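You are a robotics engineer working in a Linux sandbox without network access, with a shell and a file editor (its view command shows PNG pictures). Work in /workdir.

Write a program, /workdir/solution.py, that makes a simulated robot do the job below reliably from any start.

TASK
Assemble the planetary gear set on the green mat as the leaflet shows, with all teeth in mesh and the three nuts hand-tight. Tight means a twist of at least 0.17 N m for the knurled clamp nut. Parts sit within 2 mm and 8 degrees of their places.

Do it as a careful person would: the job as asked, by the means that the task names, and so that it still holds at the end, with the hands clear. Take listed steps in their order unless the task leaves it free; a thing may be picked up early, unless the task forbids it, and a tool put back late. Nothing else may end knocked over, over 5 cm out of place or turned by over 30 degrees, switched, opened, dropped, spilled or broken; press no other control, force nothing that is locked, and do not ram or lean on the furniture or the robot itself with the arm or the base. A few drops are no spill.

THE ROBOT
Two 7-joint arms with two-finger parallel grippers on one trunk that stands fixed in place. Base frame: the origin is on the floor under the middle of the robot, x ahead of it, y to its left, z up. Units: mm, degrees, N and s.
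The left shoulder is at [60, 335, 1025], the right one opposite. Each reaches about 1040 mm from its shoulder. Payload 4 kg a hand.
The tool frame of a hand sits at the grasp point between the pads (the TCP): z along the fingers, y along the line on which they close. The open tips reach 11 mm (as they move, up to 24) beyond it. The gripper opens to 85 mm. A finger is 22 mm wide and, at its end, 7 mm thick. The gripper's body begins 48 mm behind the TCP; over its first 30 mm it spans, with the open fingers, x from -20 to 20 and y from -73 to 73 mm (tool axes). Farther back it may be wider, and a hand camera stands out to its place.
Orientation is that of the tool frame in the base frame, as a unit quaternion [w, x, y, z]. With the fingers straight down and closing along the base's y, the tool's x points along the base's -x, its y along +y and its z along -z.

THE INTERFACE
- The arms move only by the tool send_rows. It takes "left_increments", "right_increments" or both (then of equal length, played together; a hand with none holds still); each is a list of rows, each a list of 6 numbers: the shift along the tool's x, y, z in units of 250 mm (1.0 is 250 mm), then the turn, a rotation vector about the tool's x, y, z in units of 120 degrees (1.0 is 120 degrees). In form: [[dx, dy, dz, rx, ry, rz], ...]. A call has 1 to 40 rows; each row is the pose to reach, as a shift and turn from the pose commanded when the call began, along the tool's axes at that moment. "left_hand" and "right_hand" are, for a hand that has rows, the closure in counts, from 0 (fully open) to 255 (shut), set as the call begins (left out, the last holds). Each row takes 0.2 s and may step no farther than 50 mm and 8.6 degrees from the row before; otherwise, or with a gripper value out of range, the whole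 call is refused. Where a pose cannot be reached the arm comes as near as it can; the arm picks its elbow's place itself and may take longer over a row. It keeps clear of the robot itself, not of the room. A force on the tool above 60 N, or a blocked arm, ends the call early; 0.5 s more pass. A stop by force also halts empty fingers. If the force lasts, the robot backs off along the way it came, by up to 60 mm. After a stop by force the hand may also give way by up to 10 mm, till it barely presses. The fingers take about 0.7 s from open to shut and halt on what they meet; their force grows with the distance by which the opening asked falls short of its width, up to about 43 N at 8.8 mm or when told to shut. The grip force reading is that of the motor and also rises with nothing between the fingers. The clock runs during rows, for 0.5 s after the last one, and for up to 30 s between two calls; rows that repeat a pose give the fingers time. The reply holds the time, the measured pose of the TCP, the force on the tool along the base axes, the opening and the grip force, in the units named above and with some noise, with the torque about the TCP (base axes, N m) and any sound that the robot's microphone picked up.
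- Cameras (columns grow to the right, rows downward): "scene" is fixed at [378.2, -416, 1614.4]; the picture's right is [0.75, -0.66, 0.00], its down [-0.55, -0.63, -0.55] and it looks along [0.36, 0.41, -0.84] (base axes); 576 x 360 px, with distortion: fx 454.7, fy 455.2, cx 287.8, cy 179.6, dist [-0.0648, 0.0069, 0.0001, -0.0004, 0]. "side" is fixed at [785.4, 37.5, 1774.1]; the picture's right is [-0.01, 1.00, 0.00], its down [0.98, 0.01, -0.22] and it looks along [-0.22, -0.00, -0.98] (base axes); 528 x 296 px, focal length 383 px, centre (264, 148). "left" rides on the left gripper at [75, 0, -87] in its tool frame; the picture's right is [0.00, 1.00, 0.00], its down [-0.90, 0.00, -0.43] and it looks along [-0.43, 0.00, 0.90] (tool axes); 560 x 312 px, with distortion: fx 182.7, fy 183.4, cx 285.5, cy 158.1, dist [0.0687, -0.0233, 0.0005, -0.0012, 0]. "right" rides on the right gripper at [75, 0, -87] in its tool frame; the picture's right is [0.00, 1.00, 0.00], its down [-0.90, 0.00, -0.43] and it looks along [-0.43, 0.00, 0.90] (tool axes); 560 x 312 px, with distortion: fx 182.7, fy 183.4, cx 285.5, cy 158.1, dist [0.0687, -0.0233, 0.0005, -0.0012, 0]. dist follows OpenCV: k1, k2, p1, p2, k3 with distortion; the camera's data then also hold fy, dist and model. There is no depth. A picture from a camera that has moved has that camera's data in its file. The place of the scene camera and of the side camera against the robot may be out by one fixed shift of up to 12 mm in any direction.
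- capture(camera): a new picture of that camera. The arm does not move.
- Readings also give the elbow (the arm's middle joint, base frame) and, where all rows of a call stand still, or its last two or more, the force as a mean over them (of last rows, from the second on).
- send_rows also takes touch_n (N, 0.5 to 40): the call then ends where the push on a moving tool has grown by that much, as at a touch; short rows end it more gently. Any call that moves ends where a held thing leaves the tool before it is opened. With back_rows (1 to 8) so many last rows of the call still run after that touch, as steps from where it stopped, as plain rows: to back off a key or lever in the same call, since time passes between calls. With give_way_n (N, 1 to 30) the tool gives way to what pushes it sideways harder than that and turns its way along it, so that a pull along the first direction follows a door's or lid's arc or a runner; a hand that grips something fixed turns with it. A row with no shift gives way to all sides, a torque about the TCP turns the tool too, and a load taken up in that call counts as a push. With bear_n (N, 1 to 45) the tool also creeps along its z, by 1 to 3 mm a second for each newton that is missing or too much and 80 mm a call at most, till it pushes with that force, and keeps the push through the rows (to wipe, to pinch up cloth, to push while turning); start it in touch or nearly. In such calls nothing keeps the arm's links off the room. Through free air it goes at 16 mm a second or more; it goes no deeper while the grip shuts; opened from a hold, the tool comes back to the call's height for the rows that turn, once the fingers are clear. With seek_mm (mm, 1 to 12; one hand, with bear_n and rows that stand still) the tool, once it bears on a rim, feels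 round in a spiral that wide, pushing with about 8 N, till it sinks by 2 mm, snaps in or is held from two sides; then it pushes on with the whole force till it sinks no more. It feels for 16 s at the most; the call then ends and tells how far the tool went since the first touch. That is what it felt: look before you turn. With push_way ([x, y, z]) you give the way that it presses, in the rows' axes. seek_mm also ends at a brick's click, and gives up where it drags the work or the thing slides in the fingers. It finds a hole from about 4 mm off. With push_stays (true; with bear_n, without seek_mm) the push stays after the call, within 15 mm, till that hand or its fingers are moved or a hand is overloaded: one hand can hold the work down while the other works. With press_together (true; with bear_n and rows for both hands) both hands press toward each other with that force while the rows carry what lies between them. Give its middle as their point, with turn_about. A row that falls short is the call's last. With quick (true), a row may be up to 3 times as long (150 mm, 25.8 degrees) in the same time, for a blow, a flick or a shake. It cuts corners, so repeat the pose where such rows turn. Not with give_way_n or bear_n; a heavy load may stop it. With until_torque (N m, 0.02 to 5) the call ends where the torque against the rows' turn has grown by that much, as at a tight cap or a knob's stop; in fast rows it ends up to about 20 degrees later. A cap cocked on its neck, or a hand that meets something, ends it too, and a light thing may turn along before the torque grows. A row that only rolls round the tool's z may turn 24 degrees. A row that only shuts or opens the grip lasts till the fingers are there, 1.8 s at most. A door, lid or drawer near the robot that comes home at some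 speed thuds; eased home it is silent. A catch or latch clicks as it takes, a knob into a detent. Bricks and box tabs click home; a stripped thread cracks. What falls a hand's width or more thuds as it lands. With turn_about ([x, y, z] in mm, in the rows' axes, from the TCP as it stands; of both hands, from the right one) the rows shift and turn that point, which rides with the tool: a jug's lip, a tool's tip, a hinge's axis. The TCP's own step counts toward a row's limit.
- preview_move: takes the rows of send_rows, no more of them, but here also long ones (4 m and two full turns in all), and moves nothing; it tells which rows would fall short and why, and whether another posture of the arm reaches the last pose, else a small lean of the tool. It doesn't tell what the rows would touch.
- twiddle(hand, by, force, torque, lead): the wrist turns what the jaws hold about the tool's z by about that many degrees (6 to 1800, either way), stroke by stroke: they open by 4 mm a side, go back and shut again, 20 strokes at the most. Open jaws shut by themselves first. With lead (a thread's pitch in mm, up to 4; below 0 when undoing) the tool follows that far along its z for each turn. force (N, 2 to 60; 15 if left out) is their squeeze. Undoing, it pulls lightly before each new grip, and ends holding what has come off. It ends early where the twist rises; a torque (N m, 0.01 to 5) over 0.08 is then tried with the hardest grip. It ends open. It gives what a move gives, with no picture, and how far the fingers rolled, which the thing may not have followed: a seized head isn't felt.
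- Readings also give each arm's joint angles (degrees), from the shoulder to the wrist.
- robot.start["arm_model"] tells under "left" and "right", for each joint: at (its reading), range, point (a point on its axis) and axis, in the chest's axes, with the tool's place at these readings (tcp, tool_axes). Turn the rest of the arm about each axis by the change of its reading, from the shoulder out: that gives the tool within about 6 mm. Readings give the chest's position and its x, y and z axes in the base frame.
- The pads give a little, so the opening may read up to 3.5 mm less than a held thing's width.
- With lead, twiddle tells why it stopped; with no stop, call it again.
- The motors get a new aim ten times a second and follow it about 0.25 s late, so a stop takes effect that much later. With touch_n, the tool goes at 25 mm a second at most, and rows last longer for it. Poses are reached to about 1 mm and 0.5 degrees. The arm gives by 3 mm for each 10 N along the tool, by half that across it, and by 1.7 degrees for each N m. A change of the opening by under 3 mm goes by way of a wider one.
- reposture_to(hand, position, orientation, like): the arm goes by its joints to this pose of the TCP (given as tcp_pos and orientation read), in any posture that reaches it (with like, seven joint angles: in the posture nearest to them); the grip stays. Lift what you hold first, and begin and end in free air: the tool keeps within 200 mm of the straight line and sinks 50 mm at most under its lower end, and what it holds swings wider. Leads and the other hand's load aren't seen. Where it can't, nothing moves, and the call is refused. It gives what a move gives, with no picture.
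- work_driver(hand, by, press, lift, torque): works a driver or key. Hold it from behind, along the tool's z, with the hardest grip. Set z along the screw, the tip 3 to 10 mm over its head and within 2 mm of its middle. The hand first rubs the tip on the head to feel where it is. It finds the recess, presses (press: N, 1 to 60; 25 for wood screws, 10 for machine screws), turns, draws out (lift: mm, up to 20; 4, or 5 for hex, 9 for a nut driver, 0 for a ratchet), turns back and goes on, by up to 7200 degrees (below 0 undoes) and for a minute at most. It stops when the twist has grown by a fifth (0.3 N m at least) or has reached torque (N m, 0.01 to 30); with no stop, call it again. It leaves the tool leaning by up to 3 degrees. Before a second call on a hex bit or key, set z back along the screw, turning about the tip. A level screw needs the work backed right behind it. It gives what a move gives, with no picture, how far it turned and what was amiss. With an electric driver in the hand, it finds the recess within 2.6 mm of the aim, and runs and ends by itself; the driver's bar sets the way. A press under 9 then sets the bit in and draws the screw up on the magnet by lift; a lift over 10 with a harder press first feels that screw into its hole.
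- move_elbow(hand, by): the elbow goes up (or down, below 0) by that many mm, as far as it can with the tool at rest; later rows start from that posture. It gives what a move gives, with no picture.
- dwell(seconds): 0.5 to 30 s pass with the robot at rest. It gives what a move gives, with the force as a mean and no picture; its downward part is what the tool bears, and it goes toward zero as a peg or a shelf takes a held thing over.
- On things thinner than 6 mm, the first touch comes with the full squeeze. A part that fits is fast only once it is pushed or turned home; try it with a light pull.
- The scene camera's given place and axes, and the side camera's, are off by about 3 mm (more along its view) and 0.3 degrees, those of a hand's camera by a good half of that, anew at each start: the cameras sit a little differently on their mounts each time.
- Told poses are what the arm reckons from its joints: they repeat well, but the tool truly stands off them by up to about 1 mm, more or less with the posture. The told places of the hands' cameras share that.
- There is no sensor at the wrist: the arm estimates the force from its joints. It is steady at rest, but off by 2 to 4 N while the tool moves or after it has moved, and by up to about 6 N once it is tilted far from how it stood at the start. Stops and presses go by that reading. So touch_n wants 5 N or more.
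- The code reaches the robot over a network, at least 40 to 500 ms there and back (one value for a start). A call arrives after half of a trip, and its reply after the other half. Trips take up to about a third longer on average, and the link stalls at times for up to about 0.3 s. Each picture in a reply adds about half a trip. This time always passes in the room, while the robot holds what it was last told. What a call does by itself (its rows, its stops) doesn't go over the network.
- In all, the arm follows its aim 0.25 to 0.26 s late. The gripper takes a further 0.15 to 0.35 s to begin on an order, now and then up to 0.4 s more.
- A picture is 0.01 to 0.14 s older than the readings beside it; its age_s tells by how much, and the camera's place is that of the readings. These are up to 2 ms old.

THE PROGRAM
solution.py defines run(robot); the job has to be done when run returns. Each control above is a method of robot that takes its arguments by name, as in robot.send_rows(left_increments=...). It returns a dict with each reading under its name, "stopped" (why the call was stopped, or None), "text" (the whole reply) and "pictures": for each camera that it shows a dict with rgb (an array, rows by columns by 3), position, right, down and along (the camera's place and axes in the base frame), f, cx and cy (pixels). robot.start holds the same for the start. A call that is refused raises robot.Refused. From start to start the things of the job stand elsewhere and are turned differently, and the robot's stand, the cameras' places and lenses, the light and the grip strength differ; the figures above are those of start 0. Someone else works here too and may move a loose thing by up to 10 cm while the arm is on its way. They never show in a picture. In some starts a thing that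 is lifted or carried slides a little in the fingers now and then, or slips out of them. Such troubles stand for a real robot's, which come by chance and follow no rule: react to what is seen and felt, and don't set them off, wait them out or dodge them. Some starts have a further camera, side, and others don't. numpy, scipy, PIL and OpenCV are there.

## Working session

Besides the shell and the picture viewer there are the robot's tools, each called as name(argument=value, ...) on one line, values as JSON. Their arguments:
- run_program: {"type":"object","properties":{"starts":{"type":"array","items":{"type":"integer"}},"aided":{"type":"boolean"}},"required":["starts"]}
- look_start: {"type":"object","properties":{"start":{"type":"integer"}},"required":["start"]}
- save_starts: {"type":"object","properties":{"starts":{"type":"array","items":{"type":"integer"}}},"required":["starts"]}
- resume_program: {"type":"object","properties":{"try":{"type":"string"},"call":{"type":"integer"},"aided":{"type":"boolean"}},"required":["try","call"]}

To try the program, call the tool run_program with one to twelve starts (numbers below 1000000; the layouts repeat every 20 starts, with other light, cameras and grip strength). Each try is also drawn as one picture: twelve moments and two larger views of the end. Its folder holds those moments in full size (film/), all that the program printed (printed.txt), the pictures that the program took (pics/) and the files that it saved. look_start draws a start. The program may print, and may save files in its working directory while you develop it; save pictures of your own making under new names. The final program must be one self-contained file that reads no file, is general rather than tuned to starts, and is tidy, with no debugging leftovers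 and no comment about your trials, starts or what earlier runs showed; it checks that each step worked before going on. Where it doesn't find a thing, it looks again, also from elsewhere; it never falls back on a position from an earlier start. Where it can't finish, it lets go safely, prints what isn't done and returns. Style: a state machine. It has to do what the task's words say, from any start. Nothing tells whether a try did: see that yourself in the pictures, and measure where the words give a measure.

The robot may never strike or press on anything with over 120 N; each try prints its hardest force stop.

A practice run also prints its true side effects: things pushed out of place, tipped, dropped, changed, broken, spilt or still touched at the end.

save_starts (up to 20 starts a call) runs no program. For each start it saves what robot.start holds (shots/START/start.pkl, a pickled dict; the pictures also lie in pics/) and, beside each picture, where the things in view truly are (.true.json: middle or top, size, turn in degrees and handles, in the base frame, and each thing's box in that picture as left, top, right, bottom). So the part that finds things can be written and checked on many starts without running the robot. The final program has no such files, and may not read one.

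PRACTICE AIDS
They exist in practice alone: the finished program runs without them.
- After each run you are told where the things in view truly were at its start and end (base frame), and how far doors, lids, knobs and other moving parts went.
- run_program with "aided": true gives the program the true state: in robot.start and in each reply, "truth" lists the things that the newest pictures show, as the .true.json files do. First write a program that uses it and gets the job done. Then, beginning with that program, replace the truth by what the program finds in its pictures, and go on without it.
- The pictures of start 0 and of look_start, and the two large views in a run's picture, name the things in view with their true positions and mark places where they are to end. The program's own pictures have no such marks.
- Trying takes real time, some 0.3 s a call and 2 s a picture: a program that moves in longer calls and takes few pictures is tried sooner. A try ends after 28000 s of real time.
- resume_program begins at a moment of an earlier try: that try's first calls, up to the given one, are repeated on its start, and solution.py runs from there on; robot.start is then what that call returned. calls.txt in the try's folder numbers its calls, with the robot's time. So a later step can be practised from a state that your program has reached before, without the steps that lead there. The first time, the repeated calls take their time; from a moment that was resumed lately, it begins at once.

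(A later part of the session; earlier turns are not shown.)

```bash
cd /workdir && cat build.sh aid.py && wc -l src/* && cat src/e_job.py
```

```text
#!/bin/bash
# usage: build.sh extra.py...  -> solution.py
cat src/[a-e]_*.py "$@" > solution.py && python3 -m py_compile solution.py


import pickle, sys, builtins
LOG=open('log.txt','w')
def print(*a): builtins.print(*a,file=LOG,flush=True)
np.set_printoptions(precision=1,suppress=True,linewidth=200)
class Spy:
    def __init__(s,r): s.r=r; s.start=r.start; s.n=0; s.truth=r.start.get('truth'); s.Refused=r.Refused; s.last={}
    def __getattr__(s,k):
        def f(**a):
            x=getattr(s.r,k)(**a); s.n+=1; s.truth=x.get('truth') or s.truth; s.k=k
            if k!='capture': s.last=x
            for l in x['text'].split('\n'):
                if 'heard' in l or 'out of reach' in l or (l.startswith('stopped') and 'as much as was asked' not in l): print(s.n,'   >>',l[:200])
            return x
        return f
NAMES={RING:'toothed ring gear',PIN:'planet pin',BUSH:'bronze planet bush',PLANET:'planet gear',SUN:'sun gear shaft',PLATE:'carrier top plate',NUT:'knurled clamp nut',BEARING:'sun shaft bearing'}
VIEWS=[];JOB=[]
def stack():
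    f=sys._getframe(2);o=[]
    while f and f.f_code.co_name!='run':
        if f.f_code.co_name not in('send','move','go','<genexpr>','<listcomp>'): o.append(f.f_code.co_name)
        f=f.f_back
    return o[::-1]
_look=Arm.look
def look(A):
    v=_look(A);j=JOB[0];d={k:x for k,x in v.__dict__.items() if k in('focal','centre','dist','opening','tool','tcp','eye','axes')}
    d.update(png=cv2.imencode('.png',v.rgb.astype(np.uint8))[1],tag=[t for t in stack() if t!='views_from'][-1],kind=j.kind.name,done=j.done,truth=j.robot.truth,side=A.side,H=A.housing,mount=A.mount,foot=j.foot,n=j.robot.n,pose=j.pose,spin=j.spin,attitude=A.attitude)
    VIEWS.append(d);return v
Arm.look=look
_read=Arm.read
def read(A,r):
    _read(A,r)
    if not JOB or A.housing is None: return
    s=JOB[0];st=stack()
    if s.done>=len(STEPS) or 'views_from' in st: return
    ts=[t for t in s.robot.truth or [] if t['name']==NAMES[s.kind]]
    near=s.held_at() if s.foot is not None else s.seat() if st[0] in('inspect','press','tighten','release') else A.tcp
    t=min(ts,key=lambda t:np.linalg.norm(np.array(t['centre'])-s.kind.height/2*UP-near)) if ts else None;o=''
    if t:
        f=np.array(t['centre'])-s.kind.height/2*UP
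        o='true %s tilt %s yaw %s'%(f-s.seat(),t['tilt'],t['yaw'])
        if s.foot is not None: o+=' t-e %s'%(f-s.held_at())
    print(s.robot.n,'t%.0f'%r['time_s'],s.done,A.side[0],'/'.join(st),('held %s'%(s.held_at()-s.seat())) if s.foot is not None else 'tcp %s'%(A.tcp-s.seat()),'F',A.force,'Tz %.2f'%A.torque[2],'w',A.opening,'att',A.attitude.round(),'q',np.int32(r[A.side+'_joint angles']),o,'STOP' if A.stopped else '',r.get('fingers rolled',''))
Arm.read=read
_stock=take_stock
def take_stock(*a):
    p=_stock(*a);T=JOB[0].robot.truth or []
    print('STOCK',' '.join('%s:%d,%d=%.2f%s'%(k.name.split()[-1],f[0],f[1],s,'' if not T or any(t['name']==NAMES[k] and span(np.array(t['centre'])-f)<6 for t in T) else '!') for k,f,s in p));return p
_spot=spot
def spot(*a,**k):
    r=_spot(*a,**k)
    if len(a)>4 and a[4]==0.5: print('   spot',a[1].name,len(a[0]),'placed'*(len(a)>5),*['%.2f %s'%(s,f-a[2]) for s,f in r[:1]])
    return r
_cal=calibrate
def calibrate(*a):
    r=_cal(*a);print('CAL',np.round(r[0],2).tolist(),r[1],round(r[2],2));return r
_stray=find_stray
def find_stray(ch,kind,*a):
    p=_stray(ch,kind,*a);T=[t for t in JOB[0].robot.truth or [] if t['name']==NAMES[kind]]
    c=None if p is None else p[0]+kind.height/2*p[1]
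    print('STRAY',kind.name,c,None if p is None else (round(np.degrees(np.arccos(p[1][2]))),round(bearing_of(p[1]))),'TRUE',[(np.int32(t['centre']).tolist(),t['tilt']) for t in T]);return p
_stock=_stock
JOBCLASS=[Job]
def run(robot):
    j=JOBCLASS[-1](Spy(robot));JOB.append(j)
    try: j.run()
    finally: pickle.dump(VIEWS,open('views.pkl','wb'));print('END',j.done);builtins.print('END',j.done,'of',len(STEPS))
  215 src/a_view.py
   88 src/b_models.py
  293 src/c_find.py
  167 src/d_arm.py
  595 src/e_job.py
 1358 total


# ---------------------------------------------------------------- the job

STEPS = ([(RING, None)] + [(kind, a) for kind in (PIN, BUSH, PLANET) for a in PIN_ANGLES]
         + [(SUN, None), (PLATE, None)] + [(NUT, a) for a in POST_ANGLES] + [(BEARING, None)])
LEFT_HANDED = (RING, NUT)
TILT = 22.0                  # at this tilt of the fingers the hand's camera looks almost straight down
HEADINGS = np.array([0, 15, -15, 30, -30, 45, -45, 60, -60, 75, -75, 90, -90])
BENCH = np.array([680.0, 0.0, 750.0])       # where the search for the work begins
PATIENCE = 12                # troubles in one step before the job is given up

# The camera's places: from the middle of a half of the mat, and from the housing.
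SCAN = [(x, y * way, 230) for x, way in ((-185, 1), (-70, -1), (45, 1)) for y in (-130, 0, 130)]
ROUND = ((-30, -120, 200), (-115, 0, 200), (-30, 120, 200), (65, 0, 200), (0, 0, 200))

# The tries at a fit: how far and which way the part is shifted, and by how many notches it is turned.
SHIFTS = ([(0, 0)] + [(1.5, a) for a in (180, 0, 240, 60, 120, 300)]
          + [(3.0, a) for a in (180, 0, 225, 45, 135, 315, 90, 270)])
NOTCHES = (0, 1, -1, 2, -2, 3)
NOTCH = {PLANET: 4.0, SUN: 5.0, PLATE: 0.7}


def ways_to_rest(kind, axis):
    """For a part held with that axis in the tool frame: (quarter turns from upright, tilt of the
    fingers) at which it can be set down."""
    upright = np.degrees(np.arctan2(axis[0], -axis[2]))
    tilts = [(abs(quarters), wrap(upright - 90 * quarters)) for quarters in (0, 1, -1, 2)]
    lean = min(1.2 * kind.stack[0][0], 20)
    return [(quarters, np.clip(tilt, *TILT_RANGE)) for quarters, tilt in tilts
            if abs(tilt - np.clip(tilt, *TILT_RANGE)) < (12 if quarters else lean)]


def grips(kind, foot, axis):
    """The ways to grip a part in any pose: (place of the TCP, attitude, width of the part, depth)."""
    for attitude in attitudes_across(axis):
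        axes = axes_of(attitude)
        ahead, behind = abs(axes[:, 0] @ axis), -axes[:, 2] @ axis
        for level in (kind.waist, kind.tips + 5):
            for depth in (6, 3, 0.3):
                lowest = level - 11 * ahead - depth * behind if behind > 0.7 else 0
                width = 2 * max(radius for radius, _, high in kind.stack if high > min(lowest, kind.height - 1))
                offsets = (0,)
                if kind is RING and behind > 0.99:
                    width, offsets = RING.width, (RING_WALL, -RING_WALL)
                for offset in offsets if width < 70 and level - depth * behind < kind.height - 3 else ():
                    yield foot + level * axis - axes @ (0, offset, tip_length(width) - depth), attitude, width, depth


class Job:
    """The state machine. Each state is a method that returns the next state."""

    def __init__(self, robot):
        self.robot = robot
        self.left, self.right = Arm(robot, "left"), Arm(robot, "right")
        self.arm = None
        self.done, self.troubles, self.tries = 0, 0, 0
        self.retry = self.survey        # the state that follows a recovery
        self.rack = []                  # where the pins stood at first
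        self.watch = None               # the arm that last found the housing in order, and its views
        self.empty = []                 # places at which the part in work did not show on a closer look
        self.pose, self.sightings = None, []        # of the part in work, where it was last seen
        self.stray = None               # its foot and axis, if it has fallen
        self.foot = self.axis = None    # of the held part, in the tool frame
        self.spin = 0.0                 # its turn against the hand's heading
        self.fitted_at = None           # the hand's attitude over the part's place
        self.ring_gap = 0.0             # the direction of a gap between the ring's teeth
        self.turned = 0.0               # how far the nut in work is screwed on

    def run(self):
        state = self.get_ready
        while state:
            try:
                state = state()
            except (Trouble, self.robot.Refused) as trouble:
                print(f"{self.kind.name}: {trouble}")
                self.troubles += 1
                if state == self.give_up:
                    return
                state = self.recover if self.troubles <= PATIENCE else self.give_up

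    # ---- what follows from the step in hand

    @property
    def kind(self):
        return STEPS[min(self.done, len(STEPS) - 1)][0]

    @property
    def floor(self):
        return self.arm.housing[2]

    @property
    def loose(self):
        return self.left.loose + self.right.loose

    @property
    def follow_up(self):
        """The state that follows once the part in work is let go at its place."""
        return {RING: self.press, BEARING: self.press, NUT: self.tighten}.get(self.kind, self.inspect)

    def seat(self, step=None):
        """Where the foot of a step's part comes to rest."""
        kind, angle = STEPS[self.done if step is None else step]
        housing = self.arm.housing
        radius = 0 if angle is None else POST_RADIUS if kind is NUT else PIN_RADIUS
        return housing[:3] + heading(housing[3] + (angle or 0), radius) + kind.seat * UP

    def half(self):
        """The middle of the working arm's half of the mat, from the housing."""
        return np.array([10, 25 + 195 * self.arm.sign, -FLOOR_HEIGHT])

    def ground(self, matters=lambda kind, foot, score: True):
        """The mat and all that is known to stand on it, as upright cylinders (x, y, top, radius)."""
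        housing = self.arm.housing
        found = list(np.c_[posed(SOLIDS[:, :3], housing), SOLIDS[:, 3]])
        found += [(*(housing[:3] + heading(a, 58) + (RING.height if self.done else RIM_TOP) * UP), 7)
                  for a in range(0, 360, 8)]
        found += [(*(pin + heading(housing[3], x) + (RACK_TOP - RACK_FLOOR) * UP), 15)
                  for pin in self.rack for x in (-18, -6, 6, 18)]
        parts = [(STEPS[step][0], self.seat(step)) for step in range(1, self.done)]
        parts += [part[:2] for part in self.loose if part[2] > 0.35 and matters(*part)]
        return np.array(found + [(*(foot + top * UP), radius) for kind, foot in parts for radius, _, top in kind.stack])

    def forget(self, place, reach=12):
        for arm in (self.left, self.right):
            arm.loose = [part for part in arm.loose if span(part[1] - place) > reach]

    def held_at(self):
        return self.arm.tcp + self.arm.axes @ self.foot

    def hold(self, attitude):
        """The foot of the part in the tool frame, as it is to be gripped."""
        kind = self.kind
        if kind is RING:
            return np.array([0, RING_WALL, tip_length(kind.width) + kind.tips])
        crossing = np.array([-4.0 if kind is PLATE else -7.0, 0, tip_length(kind.width)])
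        return crossing - axes_of(attitude).T @ UP * kind.tips

    # ---- ways of moving

    def route(self, place):
        """The corners of a way to a place that goes sideways only in front of the leaflet."""
        ends, front = (self.arm.aim, place), self.arm.housing[0] + 70
        turns = [np.array([front, *end[1:]]) for end in ends if end[0] > front and abs(ends[0][1] - place[1]) > 25]
        return np.array([ends[0], *turns, place])

    def travel(self, place, attitude, grip=None):
        """Takes the empty hand over everything on the mat."""
        level = max(self.ground()[:, 2].max() + 48, self.floor + 75)
        way = [[x, y, max(z, level)] for x, y, z in self.route(place)]
        self.arm.go(*way, place, attitude=attitude, grip=grip)

    def ferry(self, place, attitude):
        """Takes the held part to above a place, as low as the things on the way allow."""
        arm, ground, corners = self.arm, self.ground(), self.route(place)
        points = np.r_[hand(arm.opening), self.kind.shell(self.foot, self.axis).reshape(-1, 3)]
        passed = np.cumsum([0] + [span(leg) + 0.01 for leg in np.diff(corners, axis=0)])
        share = np.linspace(0, 1, int(max(passed[-1] / 20, np.abs(attitude - arm.attitude).sum() / 6)) + 2)
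        way = np.array([np.interp(share * passed[-1], passed, values) for values in corners.T]).T
        turns = arm.attitude + np.outer(share, attitude - arm.attitude)
        needed = np.array([at[2] + overlap(points @ axes_of(turn).T + at, ground, 14) + 9 for at, turn in zip(way, turns)])
        rows = np.arange(len(way))
        way[:, 2] = (needed - 25 * np.abs(rows - rows[:, None])).max(1)
        arm.go(way[0], step=10, rest=0)
        poses = list(zip(way, turns))
        if not all(arm.send(poses[i:i + 40]) for i in range(0, len(poses), 40)):
            raise Trouble(f"it did not get to its place ({arm.stopped or 'out of reach'})")
        self.check_grip()

    def park(self):
        arm = self.arm
        if arm.housing is None:
            arm.go([*arm.aim[:2], max(arm.aim[2], arm.home[2])], arm.home, attitude=(0, 0, 0), grip=0)
        else:
            self.travel(arm.home, (0, 0, 0), grip=0)

    def use(self, arm):
        if self.arm not in (None, arm):
            self.park()
        self.arm = arm

    def settle(self, goal, tool_point):
        """Brings a point of the tool to a goal near by, by the arm's readings."""
        arm = self.arm
        for _ in range(3):
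            error = goal - arm.tcp - arm.axes @ tool_point
            if span(error) < 0.35 and abs(error[2]) < 0.8:
                break
            arm.go(arm.aim + error * (1.0 if np.linalg.norm(error) > 2 else 0.7), step=8)

    def best_attitude(self, foot, headings, tilts, hold, opening=None):
        """Of the attitudes that reach, the first one that leaves the fingers room to open so far."""
        choices, ground = [], self.ground(lambda kind, place, score: span(place - foot) > 12)[1:]
        for rank, turn in enumerate(headings):
            for tilt in tilts:
                attitude = np.array([turn, tilt, 0.0])
                place = foot - axes_of(attitude) @ hold(attitude)
                if self.arm.reaches(place, attitude, 60):
                    room = min(clearance(place, attitude, opening, ground), 4.0) if opening else 0
                    choices.append((rank + (tilt - tilts[0]) / 2 - 10 * room, len(choices), attitude))
        if not choices:
            raise Trouble("out of reach")
        return min(choices)[2]

    def upright(self, point, tool_point):
        """The attitude with the least tilt at which a point of the tool reaches a place."""
        return self.best_attitude(point, [bearing_of(point - self.arm.shoulder)], np.arange(0, 20, 0.5),
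                                  lambda attitude: tool_point)

    def check_grip(self, width=None):
        opening = self.arm.opening
        if opening < 7 or width and abs(opening - width) > 2.8:
            raise Trouble(f"the fingers are {opening} mm apart")

    def let_go(self, room=7):
< truncated lines 294-395 >
...bles = [], self.troubles + 2
            raise Trouble("none is in sight")
        foot = max(found, key=lambda part: part[0])[1]
        in_rack = self.kind is PIN and any(span(foot - pin) < 6 for pin in self.rack)
        self.pose = np.r_[foot[:2], self.floor - FLOOR_HEIGHT + RACK_FLOOR * in_rack, 0]
        return self.sight

    def sight(self):
        """Before the hand goes near, the part has to show from both sides."""
        foot = self.pose[:3]
        arm = self.left if foot[1] > self.arm.housing[1] + 40 or self.kind in LEFT_HANDED else self.right
        self.use(arm)
        self.sightings = self.views_from(
            [np.clip(foot + [-15, aside, 0] - arm.housing[:3], (-220, -345, 200), (90, 365, 200))
             for aside in (110 * arm.sign, -110 * arm.sign)])
        for score, place in spot(self.sightings, self.kind, foot, 10, 0.5)[:1]:
            if score > 0.4:
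                self.pose[:3] = place
                return self.approach
        self.empty.append(foot)
        if any(score > 0.55 and span(place - foot) < 8 for _, place, score in self.loose):
            raise Trouble("it is not where it was seen")
        return self.choose

    def approach(self):
        """Hovers over the part, with the fingers clear of its neighbours, and measures it there."""
        arm, kind = self.arm, self.kind
        for _ in range(2):
            first = {RING: 30, PLATE: wrap(self.pose[3] - arm.housing[3], 120) / 2}.get(kind, 0)
            attitude = self.best_attitude(self.pose[:3], first + HEADINGS,
                                          [0] if kind is RING else np.arange(TILT, 46, 3), self.hold, kind.width + 18)
            place = self.pose[:3] - axes_of(attitude) @ self.hold(attitude)
            self.travel(place + (kind.height - kind.tips + 10) * UP, attitude, counts(kind.width + 22))
            pose, before = measure(self.sightings + [arm.look()], kind, self.pose[:3], 4), self.pose
            if pose is None:
                raise Trouble("it is no longer where it was seen")
            self.pose = pose
            if kind is not PLATE or abs(wrap(pose[3] - before[3], 120)) < 20:
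                break
        return self.grasp

    def grasp(self):
        arm, kind, foot = self.arm, self.kind, self.pose[:3]
        hold, over = self.hold(arm.attitude), (kind.height - kind.tips + 4) * UP
        self.settle(foot + over, hold)
        if not arm.move(arm.aim - over, step=4, touch_n=12, grip=counts(kind.width + 16)):
            raise Trouble("the fingers met something")
        self.settle(foot, hold)
        arm.set_fingers(SHUT)
        self.check_grip(kind.width)
        self.foot, self.axis = arm.axes.T @ (foot - arm.tcp), arm.axes.T @ UP
        self.foot[1] = hold[1]
        self.spin = self.pose[3] - arm.attitude[0]
        self.forget(foot)
        return self.carry

    def carry(self):
        """Brings the part over its place, turned so that its teeth or holes will fit."""
        arm, kind, seat = self.arm, self.kind, self.seat()
        angle, yaw = STEPS[self.done][1] or 0, arm.housing[3]
        if kind is RING:
            headings = [yaw + 30]
        elif kind is NUT:
            headings = [bearing_of(seat - arm.shoulder) + 50]
        elif kind in NOTCH:
            period = 360 / (kind.teeth or 3)
            wanted = yaw + {PLANET: angle + 2.8 * self.ring_gap, SUN: -3.5 * self.ring_gap, PLATE: 0}[kind]
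            headings = sorted(wrap(wanted - self.spin, period) + period * np.arange(-3, 4), key=abs)
            headings = [turn for turn in headings if abs(turn) < 80]
        else:
            headings = HEADINGS[:9]
        self.fitted_at = self.best_attitude(seat, headings, [arm.attitude[1]], lambda _: self.foot, kind.width + 7)
        hover = np.array([*seat[:2], self.floor + kind.entry + 7])
        self.ferry(hover - axes_of(self.fitted_at) @ self.foot, self.fitted_at)
        self.settle(hover, self.foot)
        self.tries = 0
        return self.insert

    def insert(self):
        """Lowers the part gently. Each further try begins a little to one side and, with a gear, a
        little turned."""
        arm, kind, seat = self.arm, self.kind, self.seat()
        if self.tries == (7 if kind is PIN else len(SHIFTS)):
            raise Trouble("it does not go in")
        start = np.array([*seat[:2], self.held_at()[2]])
        if self.tries:
            shift, way = SHIFTS[self.tries]
            guided = kind is SUN or self.floor < start[2] < self.floor + kind.entry - 11
            start += heading(self.fitted_at[0] + way, shift * (0.4 if guided else 1)) + 3 * UP
            arm.go([*arm.aim[:2], arm.tcp[2] + 3], step=3)
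            arm.adopt()
            attitude = self.fitted_at + [NOTCH.get(kind, 0) * NOTCHES[self.tries % len(NOTCHES)], 0, 0]
            arm.go(start - axes_of(attitude) @ self.foot, attitude=attitude, step=3)
        self.tries += 1
        self.settle(start, self.foot)
        goal = {NUT: NUT.seat + THREAD_TURNS * THREAD_PITCH, BEARING: BOSS_TOP, RING: RIM_TOP}.get(kind, kind.seat)
        arm.move(arm.aim - (self.held_at()[2] - self.floor - goal + 4) * UP, step=1.5, touch_n=11)
        self.check_grip(kind.width)
        if self.held_at()[2] > self.floor + kind.past:
            return self.insert
        return self.catch_thread if kind is NUT else self.release

    def catch_thread(self):
        """Gives the nut its first turn, and pulls lightly to feel that the thread has taken."""
        arm, self.turned = self.arm, 100.0
        foot, attitude = arm.aim + arm.aim_axes @ self.foot, arm.attitude.copy()
        foot[2] = self.held_at()[2] - 1
        turns = [attitude - [turn, 0, 0] for turn in np.linspace(0, self.turned, 15)[1:]]
        arm.send([(foot - axes_of(turned) @ self.foot, turned) for turned in turns])
        before = self.held_at()[2]
        arm.go(arm.aim + 5 * UP, step=1)
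        if self.held_at()[2] > before + 2.5:
            return self.insert
        arm.go(arm.aim - 4 * UP, step=1)
        return self.release

    def release(self):
        self.retry = self.follow_up
        self.let_go(12 if self.kind is NUT else 7)
        return self.follow_up

    def tighten(self):
        """Runs the nut down, centring the hand anew after each turn or so, and then snugs it."""
        self.use(self.left)
        arm, stops, wide, self.retry = self.arm, 0, counts(NUT.width + 12), self.search
        hold, low = np.array([0, 0, tip_length(NUT.width) - 5]), self.seat() + (NUT.tips + 5) * UP
        attitude = self.upright(low - 50 * UP, hold)
        self.travel(low + 28 * UP - axes_of(attitude) @ hold, attitude + [0, 2, 0], wide)
        for _ in range(14):
            goal = low + max(THREAD_TURNS - self.turned / 360, 0) * THREAD_PITCH * UP
            arm.go(goal - axes_of(attitude) @ hold, attitude=attitude, grip=wide, step=8)
            self.settle(goal, hold)
            if stops:
                arm.set_fingers(SHUT)
                self.check_grip(NUT.width)
                tight = not arm.move(attitude=attitude + [0, 0, 45], until_torque=0.3, rest=0)
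                arm.set_fingers(wide)
                if tight or stops > 1:
                    arm.go(arm.aim + 25 * UP, attitude=attitude + [0, 2, 0], step=8)
                    return self.inspect
            reply = self.robot.twiddle(hand=arm.side, by=440, force=15, torque=0.25, lead=THREAD_PITCH)
            arm.read(reply)
            arm.adopt()
            self.turned += abs(reply["fingers rolled"])
            stops += bool(arm.stopped) and self.turned > 360 * (THREAD_TURNS - 0.5)
        raise Trouble("the nut does not come tight")

    def press(self):
        """Pushes the ring or the bearing home, since the fingers can't follow it into its pocket."""
        self.use(self.left)
        top, yaw, self.retry = self.seat() + self.kind.height * UP, self.arm.housing[3], self.search
        spots = [(top + heading(yaw + a, 58.5), 0) for a in PIN_ANGLES] if self.kind is RING else [(top, 20)]
        for _ in range(4):
            if all([self.push(*where) for where in spots]):
                return self.inspect
        raise Trouble("it does not go home")

    def inspect(self):
        """The part has to show in its place from two sides. The ring's teeth are read on the way."""
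        arm, views, self.retry = self.arm, self.views_from(ROUND), self.search
        if not self.shows_in_place(views):
            raise Trouble("it does not show in its place")
        if self.kind in (RING, BUSH, PLANET):
            pose = fit(views[-1:], RING.outline, np.r_[arm.housing[:3], 0], (2, 2, 0, 0))[0]
            tooth = tooth_phase(views[-1], RING, pose)[0] - arm.housing[3]
            self.ring_gap = wrap(tooth + 180 / RING.teeth, 360 / RING.teeth)
        self.done, self.troubles, self.turned, self.empty, self.watch = self.done + 1, 0, 0, [], (arm, views)
        return self.choose if self.done < len(STEPS) else self.finish

    def recover(self):
        """Frees the hand. What it still holds is set down, to be taken anew."""
        arm, wound_up = self.arm, "out of reach" in self.arm.text
        arm.rest()
        arm.adopt()
        if self.foot is None or arm.opening < 7:
            self.let_go()
        else:
            arm.move(arm.aim + 25 * UP, step=4)
        if wound_up:
            arm.unwind()
        return self.retry if self.foot is None else self.set_down

    def search(self):
        """Looks for what has changed: on the housing, and then on each half of the mat."""
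        arm, earlier = self.watch
        self.use(arm)
        views = self.views_from(ROUND)
        if self.shows_in_place(views):
            return self.follow_up
        if self.trace(views, earlier, -FLOOR_HEIGHT * UP, 100):
            resting = self.seat() + max(self.kind.past - self.kind.seat - 5, 0) * UP
            return self.follow_up if self.follow_up != self.inspect and self.stands_near(resting) else self.retrieve
        side = 1 if self.pose is None or self.pose[1] > arm.housing[1] else -1
        for arm in (self.left, self.right)[::side]:
            self.use(arm)
            built = Kind("what is built", [(RING.radius, 45)], 0, None).shell(arm.housing[:3])
            if self.trace(self.scan(), arm.first_views, self.half(), (250, 220), [built]):
                listed = any(kind is self.kind and self.stands_near(foot) for kind, foot, _ in arm.loose)
                return self.choose if listed and (arm is self.left or self.kind not in LEFT_HANDED) else self.retrieve
        for arm in (self.right, self.left)[::side]:
            if not any(kind is self.kind and score > 0.5 for kind, _, score in self.loose):
                self.use(arm)
                self.scan(heading(140 * self.troubles, 30))
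        return self.choose

    def retrieve(self):
        """Grips the fallen part across its axis, in the way that lets the hand stand it up soonest."""
        kind, (foot, axis), seen_from = self.kind, self.stray, self.arm.housing[:3]
        if abs(foot[1] - seen_from[1]) > 45:
            self.use(self.left if foot[1] > seen_from[1] else self.right)
        arm, choices = self.arm, []
        foot = foot + arm.housing[:3] - seen_from
        self.forget(foot + kind.height / 2 * axis, max(kind.radius, kind.height / 2))
        self.pose, ground = np.r_[foot, 0], self.ground()
        for foot, axis in [(foot, axis), (foot + kind.height * axis, -axis)][:1 + (kind in EITHER_WAY_UP)]:
            for place, attitude, width, depth in grips(kind, foot, axis):
                if arm.reaches(place, attitude, 80):
                    room = min(clearance(place, attitude, width + 8, ground), 3)
                    turns = min(ways_to_rest(kind, axes_of(attitude).T @ axis))[0]
                    effort = 20 * turns + arm.strain(place, attitude) / 4 + np.abs(attitude[1:]).sum() / 15
                    cost = effort + 60 * max(1 - room, 0) - 3 * room - depth
                    choices.append((cost, len(choices), place, attitude, width, foot, axis))
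        self.troubles += 1
        if not choices or self.troubles > PATIENCE:
            raise Trouble("it lies where the hand can't get it")
        _, _, place, attitude, width, foot, axis = min(choices)
        above = place + (kind.radius + 14) * UP
        self.travel(above, attitude, counts(width + 9))
        self.settle(above, np.zeros(3))
        arm.move(arm.aim - above + place, step=2, touch_n=9)
        if arm.tcp[2] > place[2] + 5:
            raise Trouble("the fingers met something")
        arm.move(arm.aim + 0.7 * bool(arm.stopped) * UP, grip=SHUT, rest=5)
        self.check_grip()
        self.axis = unit(arm.axes.T @ axis * (1, 0, 1))
        self.foot = arm.axes.T @ (foot - arm.tcp) * (1, kind is RING, 1)
        return self.set_down

    def set_down(self):
        """Lowers the held part on a clear spot of the mat: upright if the hand can turn so far."""
        arm, kind, ground, choices = self.arm, self.kind, self.ground(), []
        shell = kind.shell(self.foot, self.axis).reshape(-1, 3)
        sides = [y for y in range(-290, 300, 20) if y > 140 or y < -140 and kind not in LEFT_HANDED]
        for clear in [arm.housing[:3] + (x, y, -FLOOR_HEIGHT) for x in (-140, -115, -90) for y in sides]:
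            free = min((np.hypot(*(ground[1:, :2] - clear[:2]).T) - ground[1:, 3]).min() - kind.radius, 60)
            for quarters, tilt in ways_to_rest(kind, self.axis) if free > 10 else ():
                for turn in HEADINGS:
                    attitude = np.array([turn, tilt, 0])
                    turned = shell @ axes_of(attitude).T
                    place = clear - (*turned.mean(0)[:2], turned[:, 2].min())
                    if arm.reaches(place, attitude, 120):
                        room = min(clearance(place, attitude, arm.opening + 10, ground[1:]), 10)
                        cost = 150 * quarters - free - 10 * room + span(place - arm.aim) / 10
                        cost += arm.strain(place, attitude)
                        choices.append((cost, len(choices), place, attitude, quarters))
        if not choices:
            raise Trouble("there is no room to set it down")
        _, _, place, attitude, quarters = min(choices)
        self.ferry(place, attitude)
        arm.move(place - 6 * UP, step=1.5, touch_n=7)
        self.check_grip()
        self.pose = np.r_[self.held_at()[:2], self.floor - FLOOR_HEIGHT, 0]
        self.let_go(10)
        if quarters:
            return self.search
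        (self.left if place[1] > arm.housing[1] else self.right).loose.append((kind, self.pose[:3], 1.0))
        self.empty = []
        return self.sight

    def give_up(self):
        print("Not done:", ", ".join(kind.name for kind, _ in STEPS[self.done:]))
        if self.foot is not None:
            self.arm.move(self.arm.aim - 120 * UP, step=4, touch_n=10)
        self.let_go()
        self.park()

    def finish(self):
        self.park()
        print("The gear set is assembled.")
```

```bash
cd /workdir && sed -n 205,320p src/e_job.py
```

```text
    def upright(self, point, tool_point):
        """The attitude with the least tilt at which a point of the tool reaches a place."""
        return self.best_attitude(point, [bearing_of(point - self.arm.shoulder)], np.arange(0, 20, 0.5),
                                  lambda attitude: tool_point)

    def check_grip(self, width=None):
        opening = self.arm.opening
        if opening < 7 or width and abs(opening - width) > 2.8:
            raise Trouble(f"the fingers are {opening} mm apart")

    def let_go(self, room=7):
        arm, self.foot = self.arm, None
        arm.move([*arm.aim[:2], arm.tcp[2]], grip=counts(arm.opening + room), rest=5)
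        arm.move(arm.aim + 30 * UP, step=8)

    def push(self, point, opening):
        """The fingertips feel whether a part's top is down at that point, and rub it in if not."""
        arm, tips = self.arm, np.array([0, 0, tip_length(opening)])
        attitude = self.upright(point, tips)
        self.travel(point + 22 * UP - axes_of(attitude) @ tips, attitude, counts(opening))
        self.settle(point + 15 * UP, tips)
        arm.move(arm.aim - 21 * UP, step=1.5, touch_n=12)
        down = (arm.tcp + arm.axes @ tips - point)[2] < 1.2 + 0.15 * attitude[1]
        if not down:
            arm.send([(arm.aim - 4 * UP + heading(turn, 1.2 * (turn < 360)), attitude) for turn in range(0, 420, 30)])
        arm.go(arm.aim + 30 * UP, step=8)
        arm.adopt()
        return down

    # ---- ways of looking

    def views_from(self, eyes):
        """Views straight down, with the camera at these places from the housing."""
        views, attitude = [], (0, 25, 0)
        for eye in eyes:
            self.travel(self.arm.housing[:3] + eye - axes_of(attitude) @ CAMERA_AT, attitude, grip=0)
            views.append(self.arm.look())
        return views

    def scan(self, shift=0):
        """Lists the parts on the working arm's half of the mat."""
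        arm = self.arm
        views = self.views_from(self.half() + shift + np.multiply(SCAN, (1, arm.sign, 1)))
        arm.loose = take_stock(views, arm.housing[:3] + self.half(), (250, 220), arm.housing[:3])
        return views

    def overview(self):
        """The rough pose of the housing."""
        arm, attitude = self.arm, (0, 25, 0)
        for aside in (0, -200, 200):
            middle = BENCH + [0, aside, 0]
            arm.go(middle + 320 * UP - axes_of(attitude) @ CAMERA_AT, attitude=attitude, grip=0)
            view = arm.look()
            score, place = find_housing(view, middle, (200, 250), 50)
            if score > 0.3:
                place = find_housing(view, place, 15, 10)[1]
                return np.r_[place, find_yaw(view, HOUSING.outline, place, 360)]
        raise Trouble("the housing is not in sight")

    def shows_in_place(self, views):
        return sum(any(score > 0.35 for score, _ in spot([view], self.kind, self.seat(), 2.5, 0.5, IN_PLACE))
                   for view in views) >= 2

    def trace(self, views, earlier, middle, reach, known=()):
        """Whether the part in work has come to lie round middle since the earlier views."""
        gone = [kind.shell(foot) for kind, foot, score in self.left.first_loose + self.right.first_loose
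                if score > 0.4 and all(span(foot - place) > 4 for _, place, _ in self.loose)]
        others = [kind.shell(foot) for kind, foot, score in self.loose if kind is not self.kind and score > 0.55]
        changes = [Change(view, old, gone, [*known, *others]) for view, old in zip(views, earlier)]
        ground = self.ground(lambda kind, foot, score: kind is not self.kind and score > 0.55)
        self.stray = find_stray(changes, self.kind, self.arm.housing[:3] + middle, reach, ground)
        return self.stray is not None

    def stands_near(self, foot):
        """Whether the traced part stands upright with its foot at about that place."""
        kind, (place, axis) = self.kind, self.stray
        offset = place + kind.height / 2 * (axis - UP) - foot
        return (abs(axis[2]) if kind in EITHER_WAY_UP else axis[2]) > 0.975 and span(offset) < 4 and offset[2] < 6

    # ---- states

    def get_ready(self):
        for self.arm in (self.left, self.right):
            self.park()
        return self.survey

    def survey(self):
        """Each arm measures the housing and its own camera from four views, and scans its half."""
        self.use(self.right)
        guess = self.overview()
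        for arm in (self.right, self.left):
            self.use(arm)
            views, attitude = [], np.array([0, TILT, 0])
            for away, aside, roll in ((150, 50, 0), (80, 0, -100), (80, 0, 100), (70, 0, 0)):
                arm.go(guess[:3] - (away + 4 * self.troubles) * axes_of(attitude)[:, 2] + [0, aside * arm.sign, 0],
                       attitude=attitude + [0, 0, roll], grip=0)
                views.append(arm.look())
            mount, guess, quality = calibrate(views, guess)
            if quality < 0.35:
                raise Trouble("the housing does not show clearly")
            arm.mount, arm.housing = mount, guess
            arm.first_views, arm.first_loose = self.scan(), arm.loose
        self.rack = [foot for kind, foot, score in self.loose if kind is PIN and score > 0.35]
        self.watch, self.troubles = (self.arm, self.views_from(ROUND)), 0
        return self.choose

    def choose(self):
        """Takes the nearest of the parts that showed clearly, else the likeliest one."""
        self.retry, housing = self.search, self.arm.housing[:3]
        found = [(min(score, 0.55) - span(foot - housing) / 1e4, foot) for kind, foot, score in self.loose
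                 if kind is self.kind and all(span(foot - place) > 8 for place in self.empty)]
        if not found:
            self.empty, self.troubles = [], self.troubles + 2
            raise Trouble("none is in sight")
        foot = max(found, key=lambda part: part[0])[1]
        in_rack = self.kind is PIN and any(span(foot - pin) < 6 for pin in self.rack)
```

```bash
cd /workdir && cat src/a_view.py src/b_models.py
```

```text
from functools import cached_property

import cv2
import numpy as np
from scipy.ndimage import maximum_filter
from scipy.optimize import least_squares
from scipy.spatial.transform import Rotation

UP = np.array([0.0, 0.0, 1.0])


def rot(axis, degrees):
    return Rotation.from_euler(axis, degrees, degrees=True).as_matrix()


def heading(degrees, length=1.0):
    return length * np.array([np.cos(np.radians(degrees)), np.sin(np.radians(degrees)), 0.0])


def bearing_of(vector):
    return float(np.degrees(np.arctan2(vector[1], vector[0])))


def wrap(angle, period=360.0):
    return (angle + period / 2) % period - period / 2


def span(vector):
    """Horizontal length."""
    return float(np.hypot(vector[0], vector[1]))


def unit(vectors):
    return vectors / (np.linalg.norm(vectors, axis=-1, keepdims=True) + 1e-9)


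def spokes(axis):
    """Unit vectors all round an axis."""
    first, angle = unit(np.cross(axis, (0.53, 0.31, 0.79))), np.radians(np.arange(0, 360, 15))[:, None]
    return np.cos(angle) * first[..., None, :] + np.sin(angle) * np.cross(axis, first)[..., None, :]


def gaps(points, ground):
    """How far, up to 15 mm, each point is clear of the ground: upright cylinders (x, y, top, radius)."""
    least, flat = np.full(points.shape[:-1], 15.0), points.reshape(-1, 3)
    beside = np.hypot(*(ground[:, :2] - ground[:, :2].clip(flat[:, :2].min(0), flat[:, :2].max(0))).T)
    for x, y, top, radius in ground[(beside < ground[:, 3] + 15) & (ground[:, 2] > flat[:, 2].min() - 15)]:
        gap = np.maximum(np.hypot(points[..., 0] - x, points[..., 1] - y) - radius, points[..., 2] - top)
        least = np.minimum(least, gap)
    return least


def overlap(points, ground, margin):
    """By how much some points have to rise to be over all of the ground that is within margin of them."""
    over = np.hypot(points[:, :1] - ground[:, 0], points[:, 1:2] - ground[:, 1]) < ground[:, 3] + margin
    return (ground[:, 2] - points[:, 2:])[over].max()


# ---------------------------------------------------------------- pictures

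CAMERA_AT = np.array([75.0, 0.0, -87.0])
CAMERA_AXES = np.array([[0, 1, 0], [-1, 0, 0], [0, 0, 1]]) @ rot("y", 25.5)


def tip_length(opening):
    """How far the fingertips reach beyond the TCP."""
    return float(np.interp(opening, (0, 13, 21, 31, 45, 65, 85), (24.6, 24.8, 24.6, 23.9, 22.3, 18.3, 11.6)))


def finger(opening, side):
    """Points that fill a finger and its links, in the tool frame."""
    sections = ((0, 7), (10, 8), (20, 10), (30, 15), (40, 22), (50, 32), (70, 40))
    return np.array([(x * (11 + back / 10), side * (opening / 2 + y * thick), tip_length(opening) - back)
                     for back, thick in sections for x in (-1, -0.5, 0, 0.5, 1) for y in (0, 0.5, 1)])


class View:
    """A picture of a hand camera. mount corrects its place and axes on the tool, and shift takes
    its given place into the frame of the arm's own readings."""

    def __init__(self, picture, mount, shift, opening):
        self.rgb = np.asarray(picture["rgb"], np.float32)
        self.focal = np.array([picture["f"], picture.get("fy", picture["f"])])
        self.centre = np.array([picture["cx"], picture["cy"]]) - 0.5
        self.dist = picture.get("dist", np.zeros(5))
        self.opening = opening
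        u, _, vt = np.linalg.svd([picture["right"], picture["down"], picture["along"]])
        self.tool = (u @ vt).T @ CAMERA_AXES
        self.tcp = np.asarray(picture["position"]) - self.tool @ CAMERA_AT + shift
        self.remount(mount)
        smooth = cv2.GaussianBlur(self.rgb, (0, 0), 0.6)
        self.slopes = [cv2.Scharr(smooth, -1, *way, scale=1 / 32) for way in ((1, 0), (0, 1))]

    def remount(self, mount):
        self.eye = self.tcp + self.tool @ (CAMERA_AT + mount[:3])
        turn = Rotation.from_rotvec(mount[3:], degrees=True).as_matrix()
        self.axes = CAMERA_AXES @ (self.tool @ turn).T

    def project(self, points):
        local = (points - self.eye) @ self.axes.T
        depth = np.maximum(local[..., 2], 1.0)
        x, y = np.clip(local[..., 0] / depth, -1.9, 1.9), np.clip(local[..., 1] / depth, -1.2, 1.2)
        k1, k2, p1, p2, k3 = self.dist
        r2 = np.minimum(x * x + y * y, 3.2)
        gain = 1 + r2 * (k1 + r2 * (k2 + r2 * k3))
        bent = np.stack([x * gain + 2 * p1 * x * y + p2 * (r2 + 2 * x * x),
                         y * gain + 2 * p2 * x * y + p1 * (r2 + 2 * y * y)], -1)
        return bent * self.focal + self.centre

    def inside(self, pixels):
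        height, width = self.rgb.shape[:2]
        return (pixels > 2).all(-1) & (pixels < [width - 3, height - 3]).all(-1)

    @cached_property
    def free(self):
        """The pixels that the hand leaves free."""
        mask = np.zeros(self.rgb.shape[:2], np.float32)
        mask[2:-30, 2:-2] = 1
        for side in (-1, 1):
            pixels = self.project(finger(self.opening, side) @ self.tool.T + self.tcp)
            cv2.fillConvexPoly(mask, cv2.convexHull(np.int32(pixels)), 0)
        return cv2.erode(mask, np.ones((5, 5)))

    def hidden_by(self, shells):
        mask = np.zeros(self.rgb.shape[:2], np.uint8)
        for pixels in (self.project(cylinder) for shell in shells for cylinder in shell):
            cv2.fillConvexPoly(mask, cv2.convexHull(np.int32(pixels)), 1)
        return cv2.dilate(mask, np.ones((7, 7)))

    @cached_property
    def paints(self):
        """Masks of the materials, judged by their colour against the green of the mat."""
        log = np.log(self.rgb + 4)
        red, blue, light = log[..., 0] - log[..., 1], log[..., 2] - log[..., 1], log[..., 1]
        green = (red < -0.11) & (blue < 0.03) & (light > 3.8)
        red, blue, light = (tone - np.median(tone[green] if green.any() else tone) for tone in (red, blue, light))
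        steel = (red > 0.17) & (red < 0.42) & (blue > 0.06) & (blue < 0.3) | (self.rgb.min(2) > 225)
        masks = {"mat": np.hypot(red, blue) < 0.12, "steel": steel, "coloured": ~steel, "dark": light < -0.55,
                 "black": steel & (light < -0.15), "warm": (red > 0.18) & (blue < 0.09)}
        return {name: mask.astype(np.float32) for name, mask in masks.items()}

    @staticmethod
    def sample(image, pixels):
        pixels = np.asarray(pixels, np.float32)
        return cv2.remap(image, pixels[..., 0], pixels[..., 1], cv2.INTER_CUBIC,
                         borderMode=cv2.BORDER_REPLICATE)

    def colours(self, points):
        return self.sample(self.rgb, self.project(points).reshape(-1, points.shape[-2], 2))

    def edges(self, points, ahead, reach):
        """The strongest edge within reach pixels across each point of an outline."""
        pixels = self.project(points)
        along = self.project(ahead) - pixels
        normal = along[:, ::-1] * [1, -1] / (np.linalg.norm(along, axis=1, keepdims=True) + 1e-9)
        steps = np.arange(-reach, reach + 0.01, 0.1)
        track = pixels[:, None] + normal[:, None] * steps[:, None]
        gx, gy = (self.sample(slope, track) for slope in self.slopes)
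        nx, ny = normal[:, 0, None, None], normal[:, 1, None, None]
        across = np.linalg.norm(gx * nx + gy * ny, axis=2)
        aslant = np.linalg.norm(gx * ny - gy * nx, axis=2)
        peak = (across[:, 1:-1] >= across[:, :-2]) & (across[:, 1:-1] > across[:, 2:])
        merit = np.where(peak & (across > 1.5 * aslant)[:, 1:-1], across[:, 1:-1], 0)
        best = (merit * np.exp(-(steps[1:-1] / reach) ** 2)).argmax(1)
        found = (merit[np.arange(len(best)), best] > 3.0) & self.inside(pixels)
        return pixels + normal * steps[1:-1][best, None], normal, found


def circle(radius, z, at=(0.0, 0.0), pitch=1.2):
    """An outline: pairs of a point and of a point just ahead of it."""
    count = int(np.clip(2 * np.pi * radius / pitch, 16, 120))
    angle = np.linspace(0, 2 * np.pi, count, endpoint=False)[:, None] + [0, 0.01]
    return np.stack([at[0] + radius * np.cos(angle), at[1] + radius * np.sin(angle),
                     np.full_like(angle, z)], -1)


def segment(start, end, count):
    share = np.linspace(0, 1, count)[:, None, None] + np.array([0, 0.01])[:, None]
    return np.array(start) + share * (np.array(end) - start)


def posed(outline, pose):
    """An outline at a pose: x, y, z and yaw."""
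    return outline @ rot("z", pose[3]).T + pose[:3]


def misses(view, points, seen):
    pixels, normal, found = seen
    return ((view.project(points) - pixels) * normal).sum(1)[found]


def soften(errors, scale=0.35):
    """Errors in pixels, bent so that least squares disregards strays."""
    return np.sign(errors) * np.sqrt(np.log1p((errors / scale) ** 2))


def fit(views, outline, pose, slack, reaches=(2.5, 1.8, 1.3, 1.0)):
    """Lays an outline on the edges in some views. slack is how far each number of the pose may be
    out. Returns the pose and, for each view, the share of the outline that has an edge under it."""
    prior, slack = np.array(pose, float), np.array(slack, float)
    free, pose = slack > 0, prior.copy()
    for reach in reaches:
        model = posed(outline, pose)
        seen = [view.edges(model[:, 0], model[:, 1], reach) for view in views]

        def offsets(values):
            pose[free] = values
            return [misses(view, posed(outline[:, 0], pose), edges) for view, edges in zip(views, seen)]

        def errors(values):
            return np.r_[soften(np.concatenate(offsets(values)), 0.35 * reach),
                         2 * (values - prior[free]) / slack[free]]

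        left = offsets(least_squares(errors, pose[free], x_scale=1.0, max_nfev=12).x)
    return pose, [float((np.abs(off) < 0.5).sum() / len(outline)) for off in left]


# ---------------------------------------------------------------- the shapes of things

PIN_ANGLES, PIN_RADIUS = (0.0, 120.0, 240.0), 33.75
POST_ANGLES, POST_RADIUS = (60.0, 180.0, 300.0), 40.0
FLOOR_HEIGHT = 34.0          # of the housing's floor over the mat
HOLES = np.concatenate([circle(6.5, 1, heading(a, PIN_RADIUS)) for a in PIN_ANGLES])
BASE = np.concatenate(
    [circle(66.07, 5.6)]
    + [circle(5.1, -18, (i * 60.07, j * 68.17)) for i in (-1, 1) for j in (-1, 1)]
    + [segment((i * 71.8, -62, -23.1), (i * 71.8, 62, -23.1), 24) for i in (-1, 1)]
    + [segment((-55, j * 79.7, -23.1), (55, j * 79.7, -23.1), 24) for j in (-1, 1)])
OPEN_PADS = np.concatenate(
    [segment((7, j * 42.76, 9.7), (-7, j * 42.76, 9.7), 8) for j in (-1, 1)]
    + [segment((-11, j * 42.76, 1), (-11, j * 42.76, -19), 10) for j in (-1, 1)])


# The housing as upright cylinders (x, y, top, radius): the mat, the body, the base plate and the posts.
SOLIDS = np.array(
    [(0, 0, -FLOOR_HEIGHT, 1e4), (0, 0, 0, 66)]
    + [(x, y, -23, 12) for x in np.linspace(-60, 60, 9) for y in np.linspace(-68, 68, 9) if np.hypot(x, y) > 55]
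    + [(*heading(a, POST_RADIUS)[:2], top, radius) for a in POST_ANGLES for top, radius in ((25, 7), (42, 4))])


def rims(*pairs):
    return np.concatenate([circle(radius, z) for radius, z in pairs])


class Kind:
    """A kind of part; heights count from its foot. Its profile is a stack of cylinders (radius, top)
    round a bore. Upright, it is gripped where it is `width` thick, with the fingertips `tips` over its
    foot; on its side, at `waist`. Over the housing's floor, its foot may first touch something at
    `entry`, is past all that could catch it at `past`, and rests at `seat`."""

    def __init__(self, name, profile, bore, outline, grips=(0, 0, 0), heights=(0, 0, 0), teeth=None):
        self.name, self.bore, self.outline, self.teeth = name, bore, outline, teeth
        self.radius, self.height = max(profile)[0], profile[-1][1]
        self.stack = [(radius, low, high) for (_, low), (radius, high) in zip([(0, 0)] + profile, profile)]
        self.width, self.tips, self.waist = grips
        self.entry, self.past, self.seat = heights

    def shell(self, foot, axis=UP):
        """For each of its cylinders, points on both rims. foot and axis may be arrays of many."""
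        around, axis = spokes(axis), axis[..., None, :]
        return np.stack([np.concatenate([z * axis + radius * around for z in ends], -2)
                         for radius, *ends in self.stack], -3) + foot[..., None, None, :]


HOUSING = Kind("housing", [(105, 0)], 0, np.concatenate([HOLES, BASE]))
RING = Kind("ring gear", [(62, 14)], 52, rims((56.3, 14), (61.6, 14)), (11.3, 1.2, 7), (6, 8, 0), 42)
PIN = Kind("planet pin", [(6, 42)], 0, rims((5.2, 42)), (12, 27, 22), (0, -5, -10))
BUSH = Kind("bush", [(9, 24)], 6.3, rims((6.4, 24), (8.8, 24)), (18, 16.5, 14), (32, 9, 0))
PLANET = Kind("planet gear", [(15, 0.5), (20, 13), (13.2, 24)], 9.3, rims((9.3, 24), (13.2, 24)),
              (26.5, 16.5, 14), (32, 9, 0), 15)
SUN = Kind("sun shaft", [(16.5, 14), (7.5, 54)], 0, rims((7.5, 54)), (15, 36, 34), (24, 9, 0), 12)
PLATE = Kind("top plate", [(48, 6), (19.7, 18)], 8, np.concatenate(
    [rims((17.0, 18), (19.7, 18))]
    + [circle(7.0, 6, heading(a, PIN_RADIUS)) for a in PIN_ANGLES]
    + [circle(4.9, 6, heading(a, POST_RADIUS)) for a in POST_ANGLES]), (39.5, 10.5, 16), (54, 29.5, 25))
NUT = Kind("clamp nut", [(8, 14), (12.4, 26)], 4.3, rims((4.3, 26), (12.4, 26)), (24.6, 15, 20), (42, 45, 31))
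BEARING = Kind("bearing", [(16, 13)], 7.8, rims((7.8, 13), (14.1, 13), (16.0, 13)), (32, 4.5, 9.5), (54, 48, 38))
PARTS = (RING, PIN, BUSH, PLANET, SUN, PLATE, NUT, BEARING)
EITHER_WAY_UP = (RING, PIN, BUSH, BEARING)

THREAD_PITCH, THREAD_TURNS = 1.25, 6
RACK_FLOOR, RACK_TOP = 4.0, 18.0        # over the mat
RING_WALL = 55.8             # the radius at which the ring is gripped
RIM_TOP, BOSS_TOP = 5.0, PLATE.seat + PLATE.height

# What tells the kinds apart: round edges (radius, height) and faces (paint, radii, height).
LOOKS = {
    HOUSING: (((66.0, 5.6),), (("steel", 0, 55, 0), ("warm", 70, 76, -23))),
    RING: (((56.3, 14), (61.6, 14)), (("steel", 57.5, 60.5, 14),)),
    PIN: (((5.6, 42),), (("steel", 0, 4.5, 42),)),
    BUSH: (((6.2, 24), (9, 24)), (("warm", 7, 8.2, 24), ("dark", 0, 4, 24))),
    PLANET: (((9.3, 24), (13.2, 24)), (("steel", 10.3, 12.3, 24), ("steel", 14.5, 17, 13))),
    SUN: (((7.3, 54),), (("steel", 0, 6, 54), ("warm", 10, 13, 14))),
    PLATE: (((8.0, 12),), (("steel", 10, 26, 6), ("steel", 28, 38, 6))),
    NUT: (((4.3, 26), (12.4, 26)), (("black", 0, 11, 26),)),
    BEARING: (((7.8, 13), (16, 13)), (("warm", 11, 13, 13), ("steel", 8.3, 9.5, 13))),
}
# The same with the mat round it, and what still shows of a part in its place.
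ON_MAT = {kind: (edges, faces + tuple((paint, max(kind.radius, 16) + 12, max(kind.radius, 16) + 28,
                                       -FLOOR_HEIGHT * (kind is HOUSING)) for paint in ("mat", "coloured")))
          for kind, (edges, faces) in LOOKS.items()}
IN_PLACE = {kind: (edges[-1:], faces[:1]) for kind, (edges, faces) in LOOKS.items()}
IN_PLACE[PLATE] = (((17, 18), (19.7, 18)), LOOKS[PLATE][1][:1])
```

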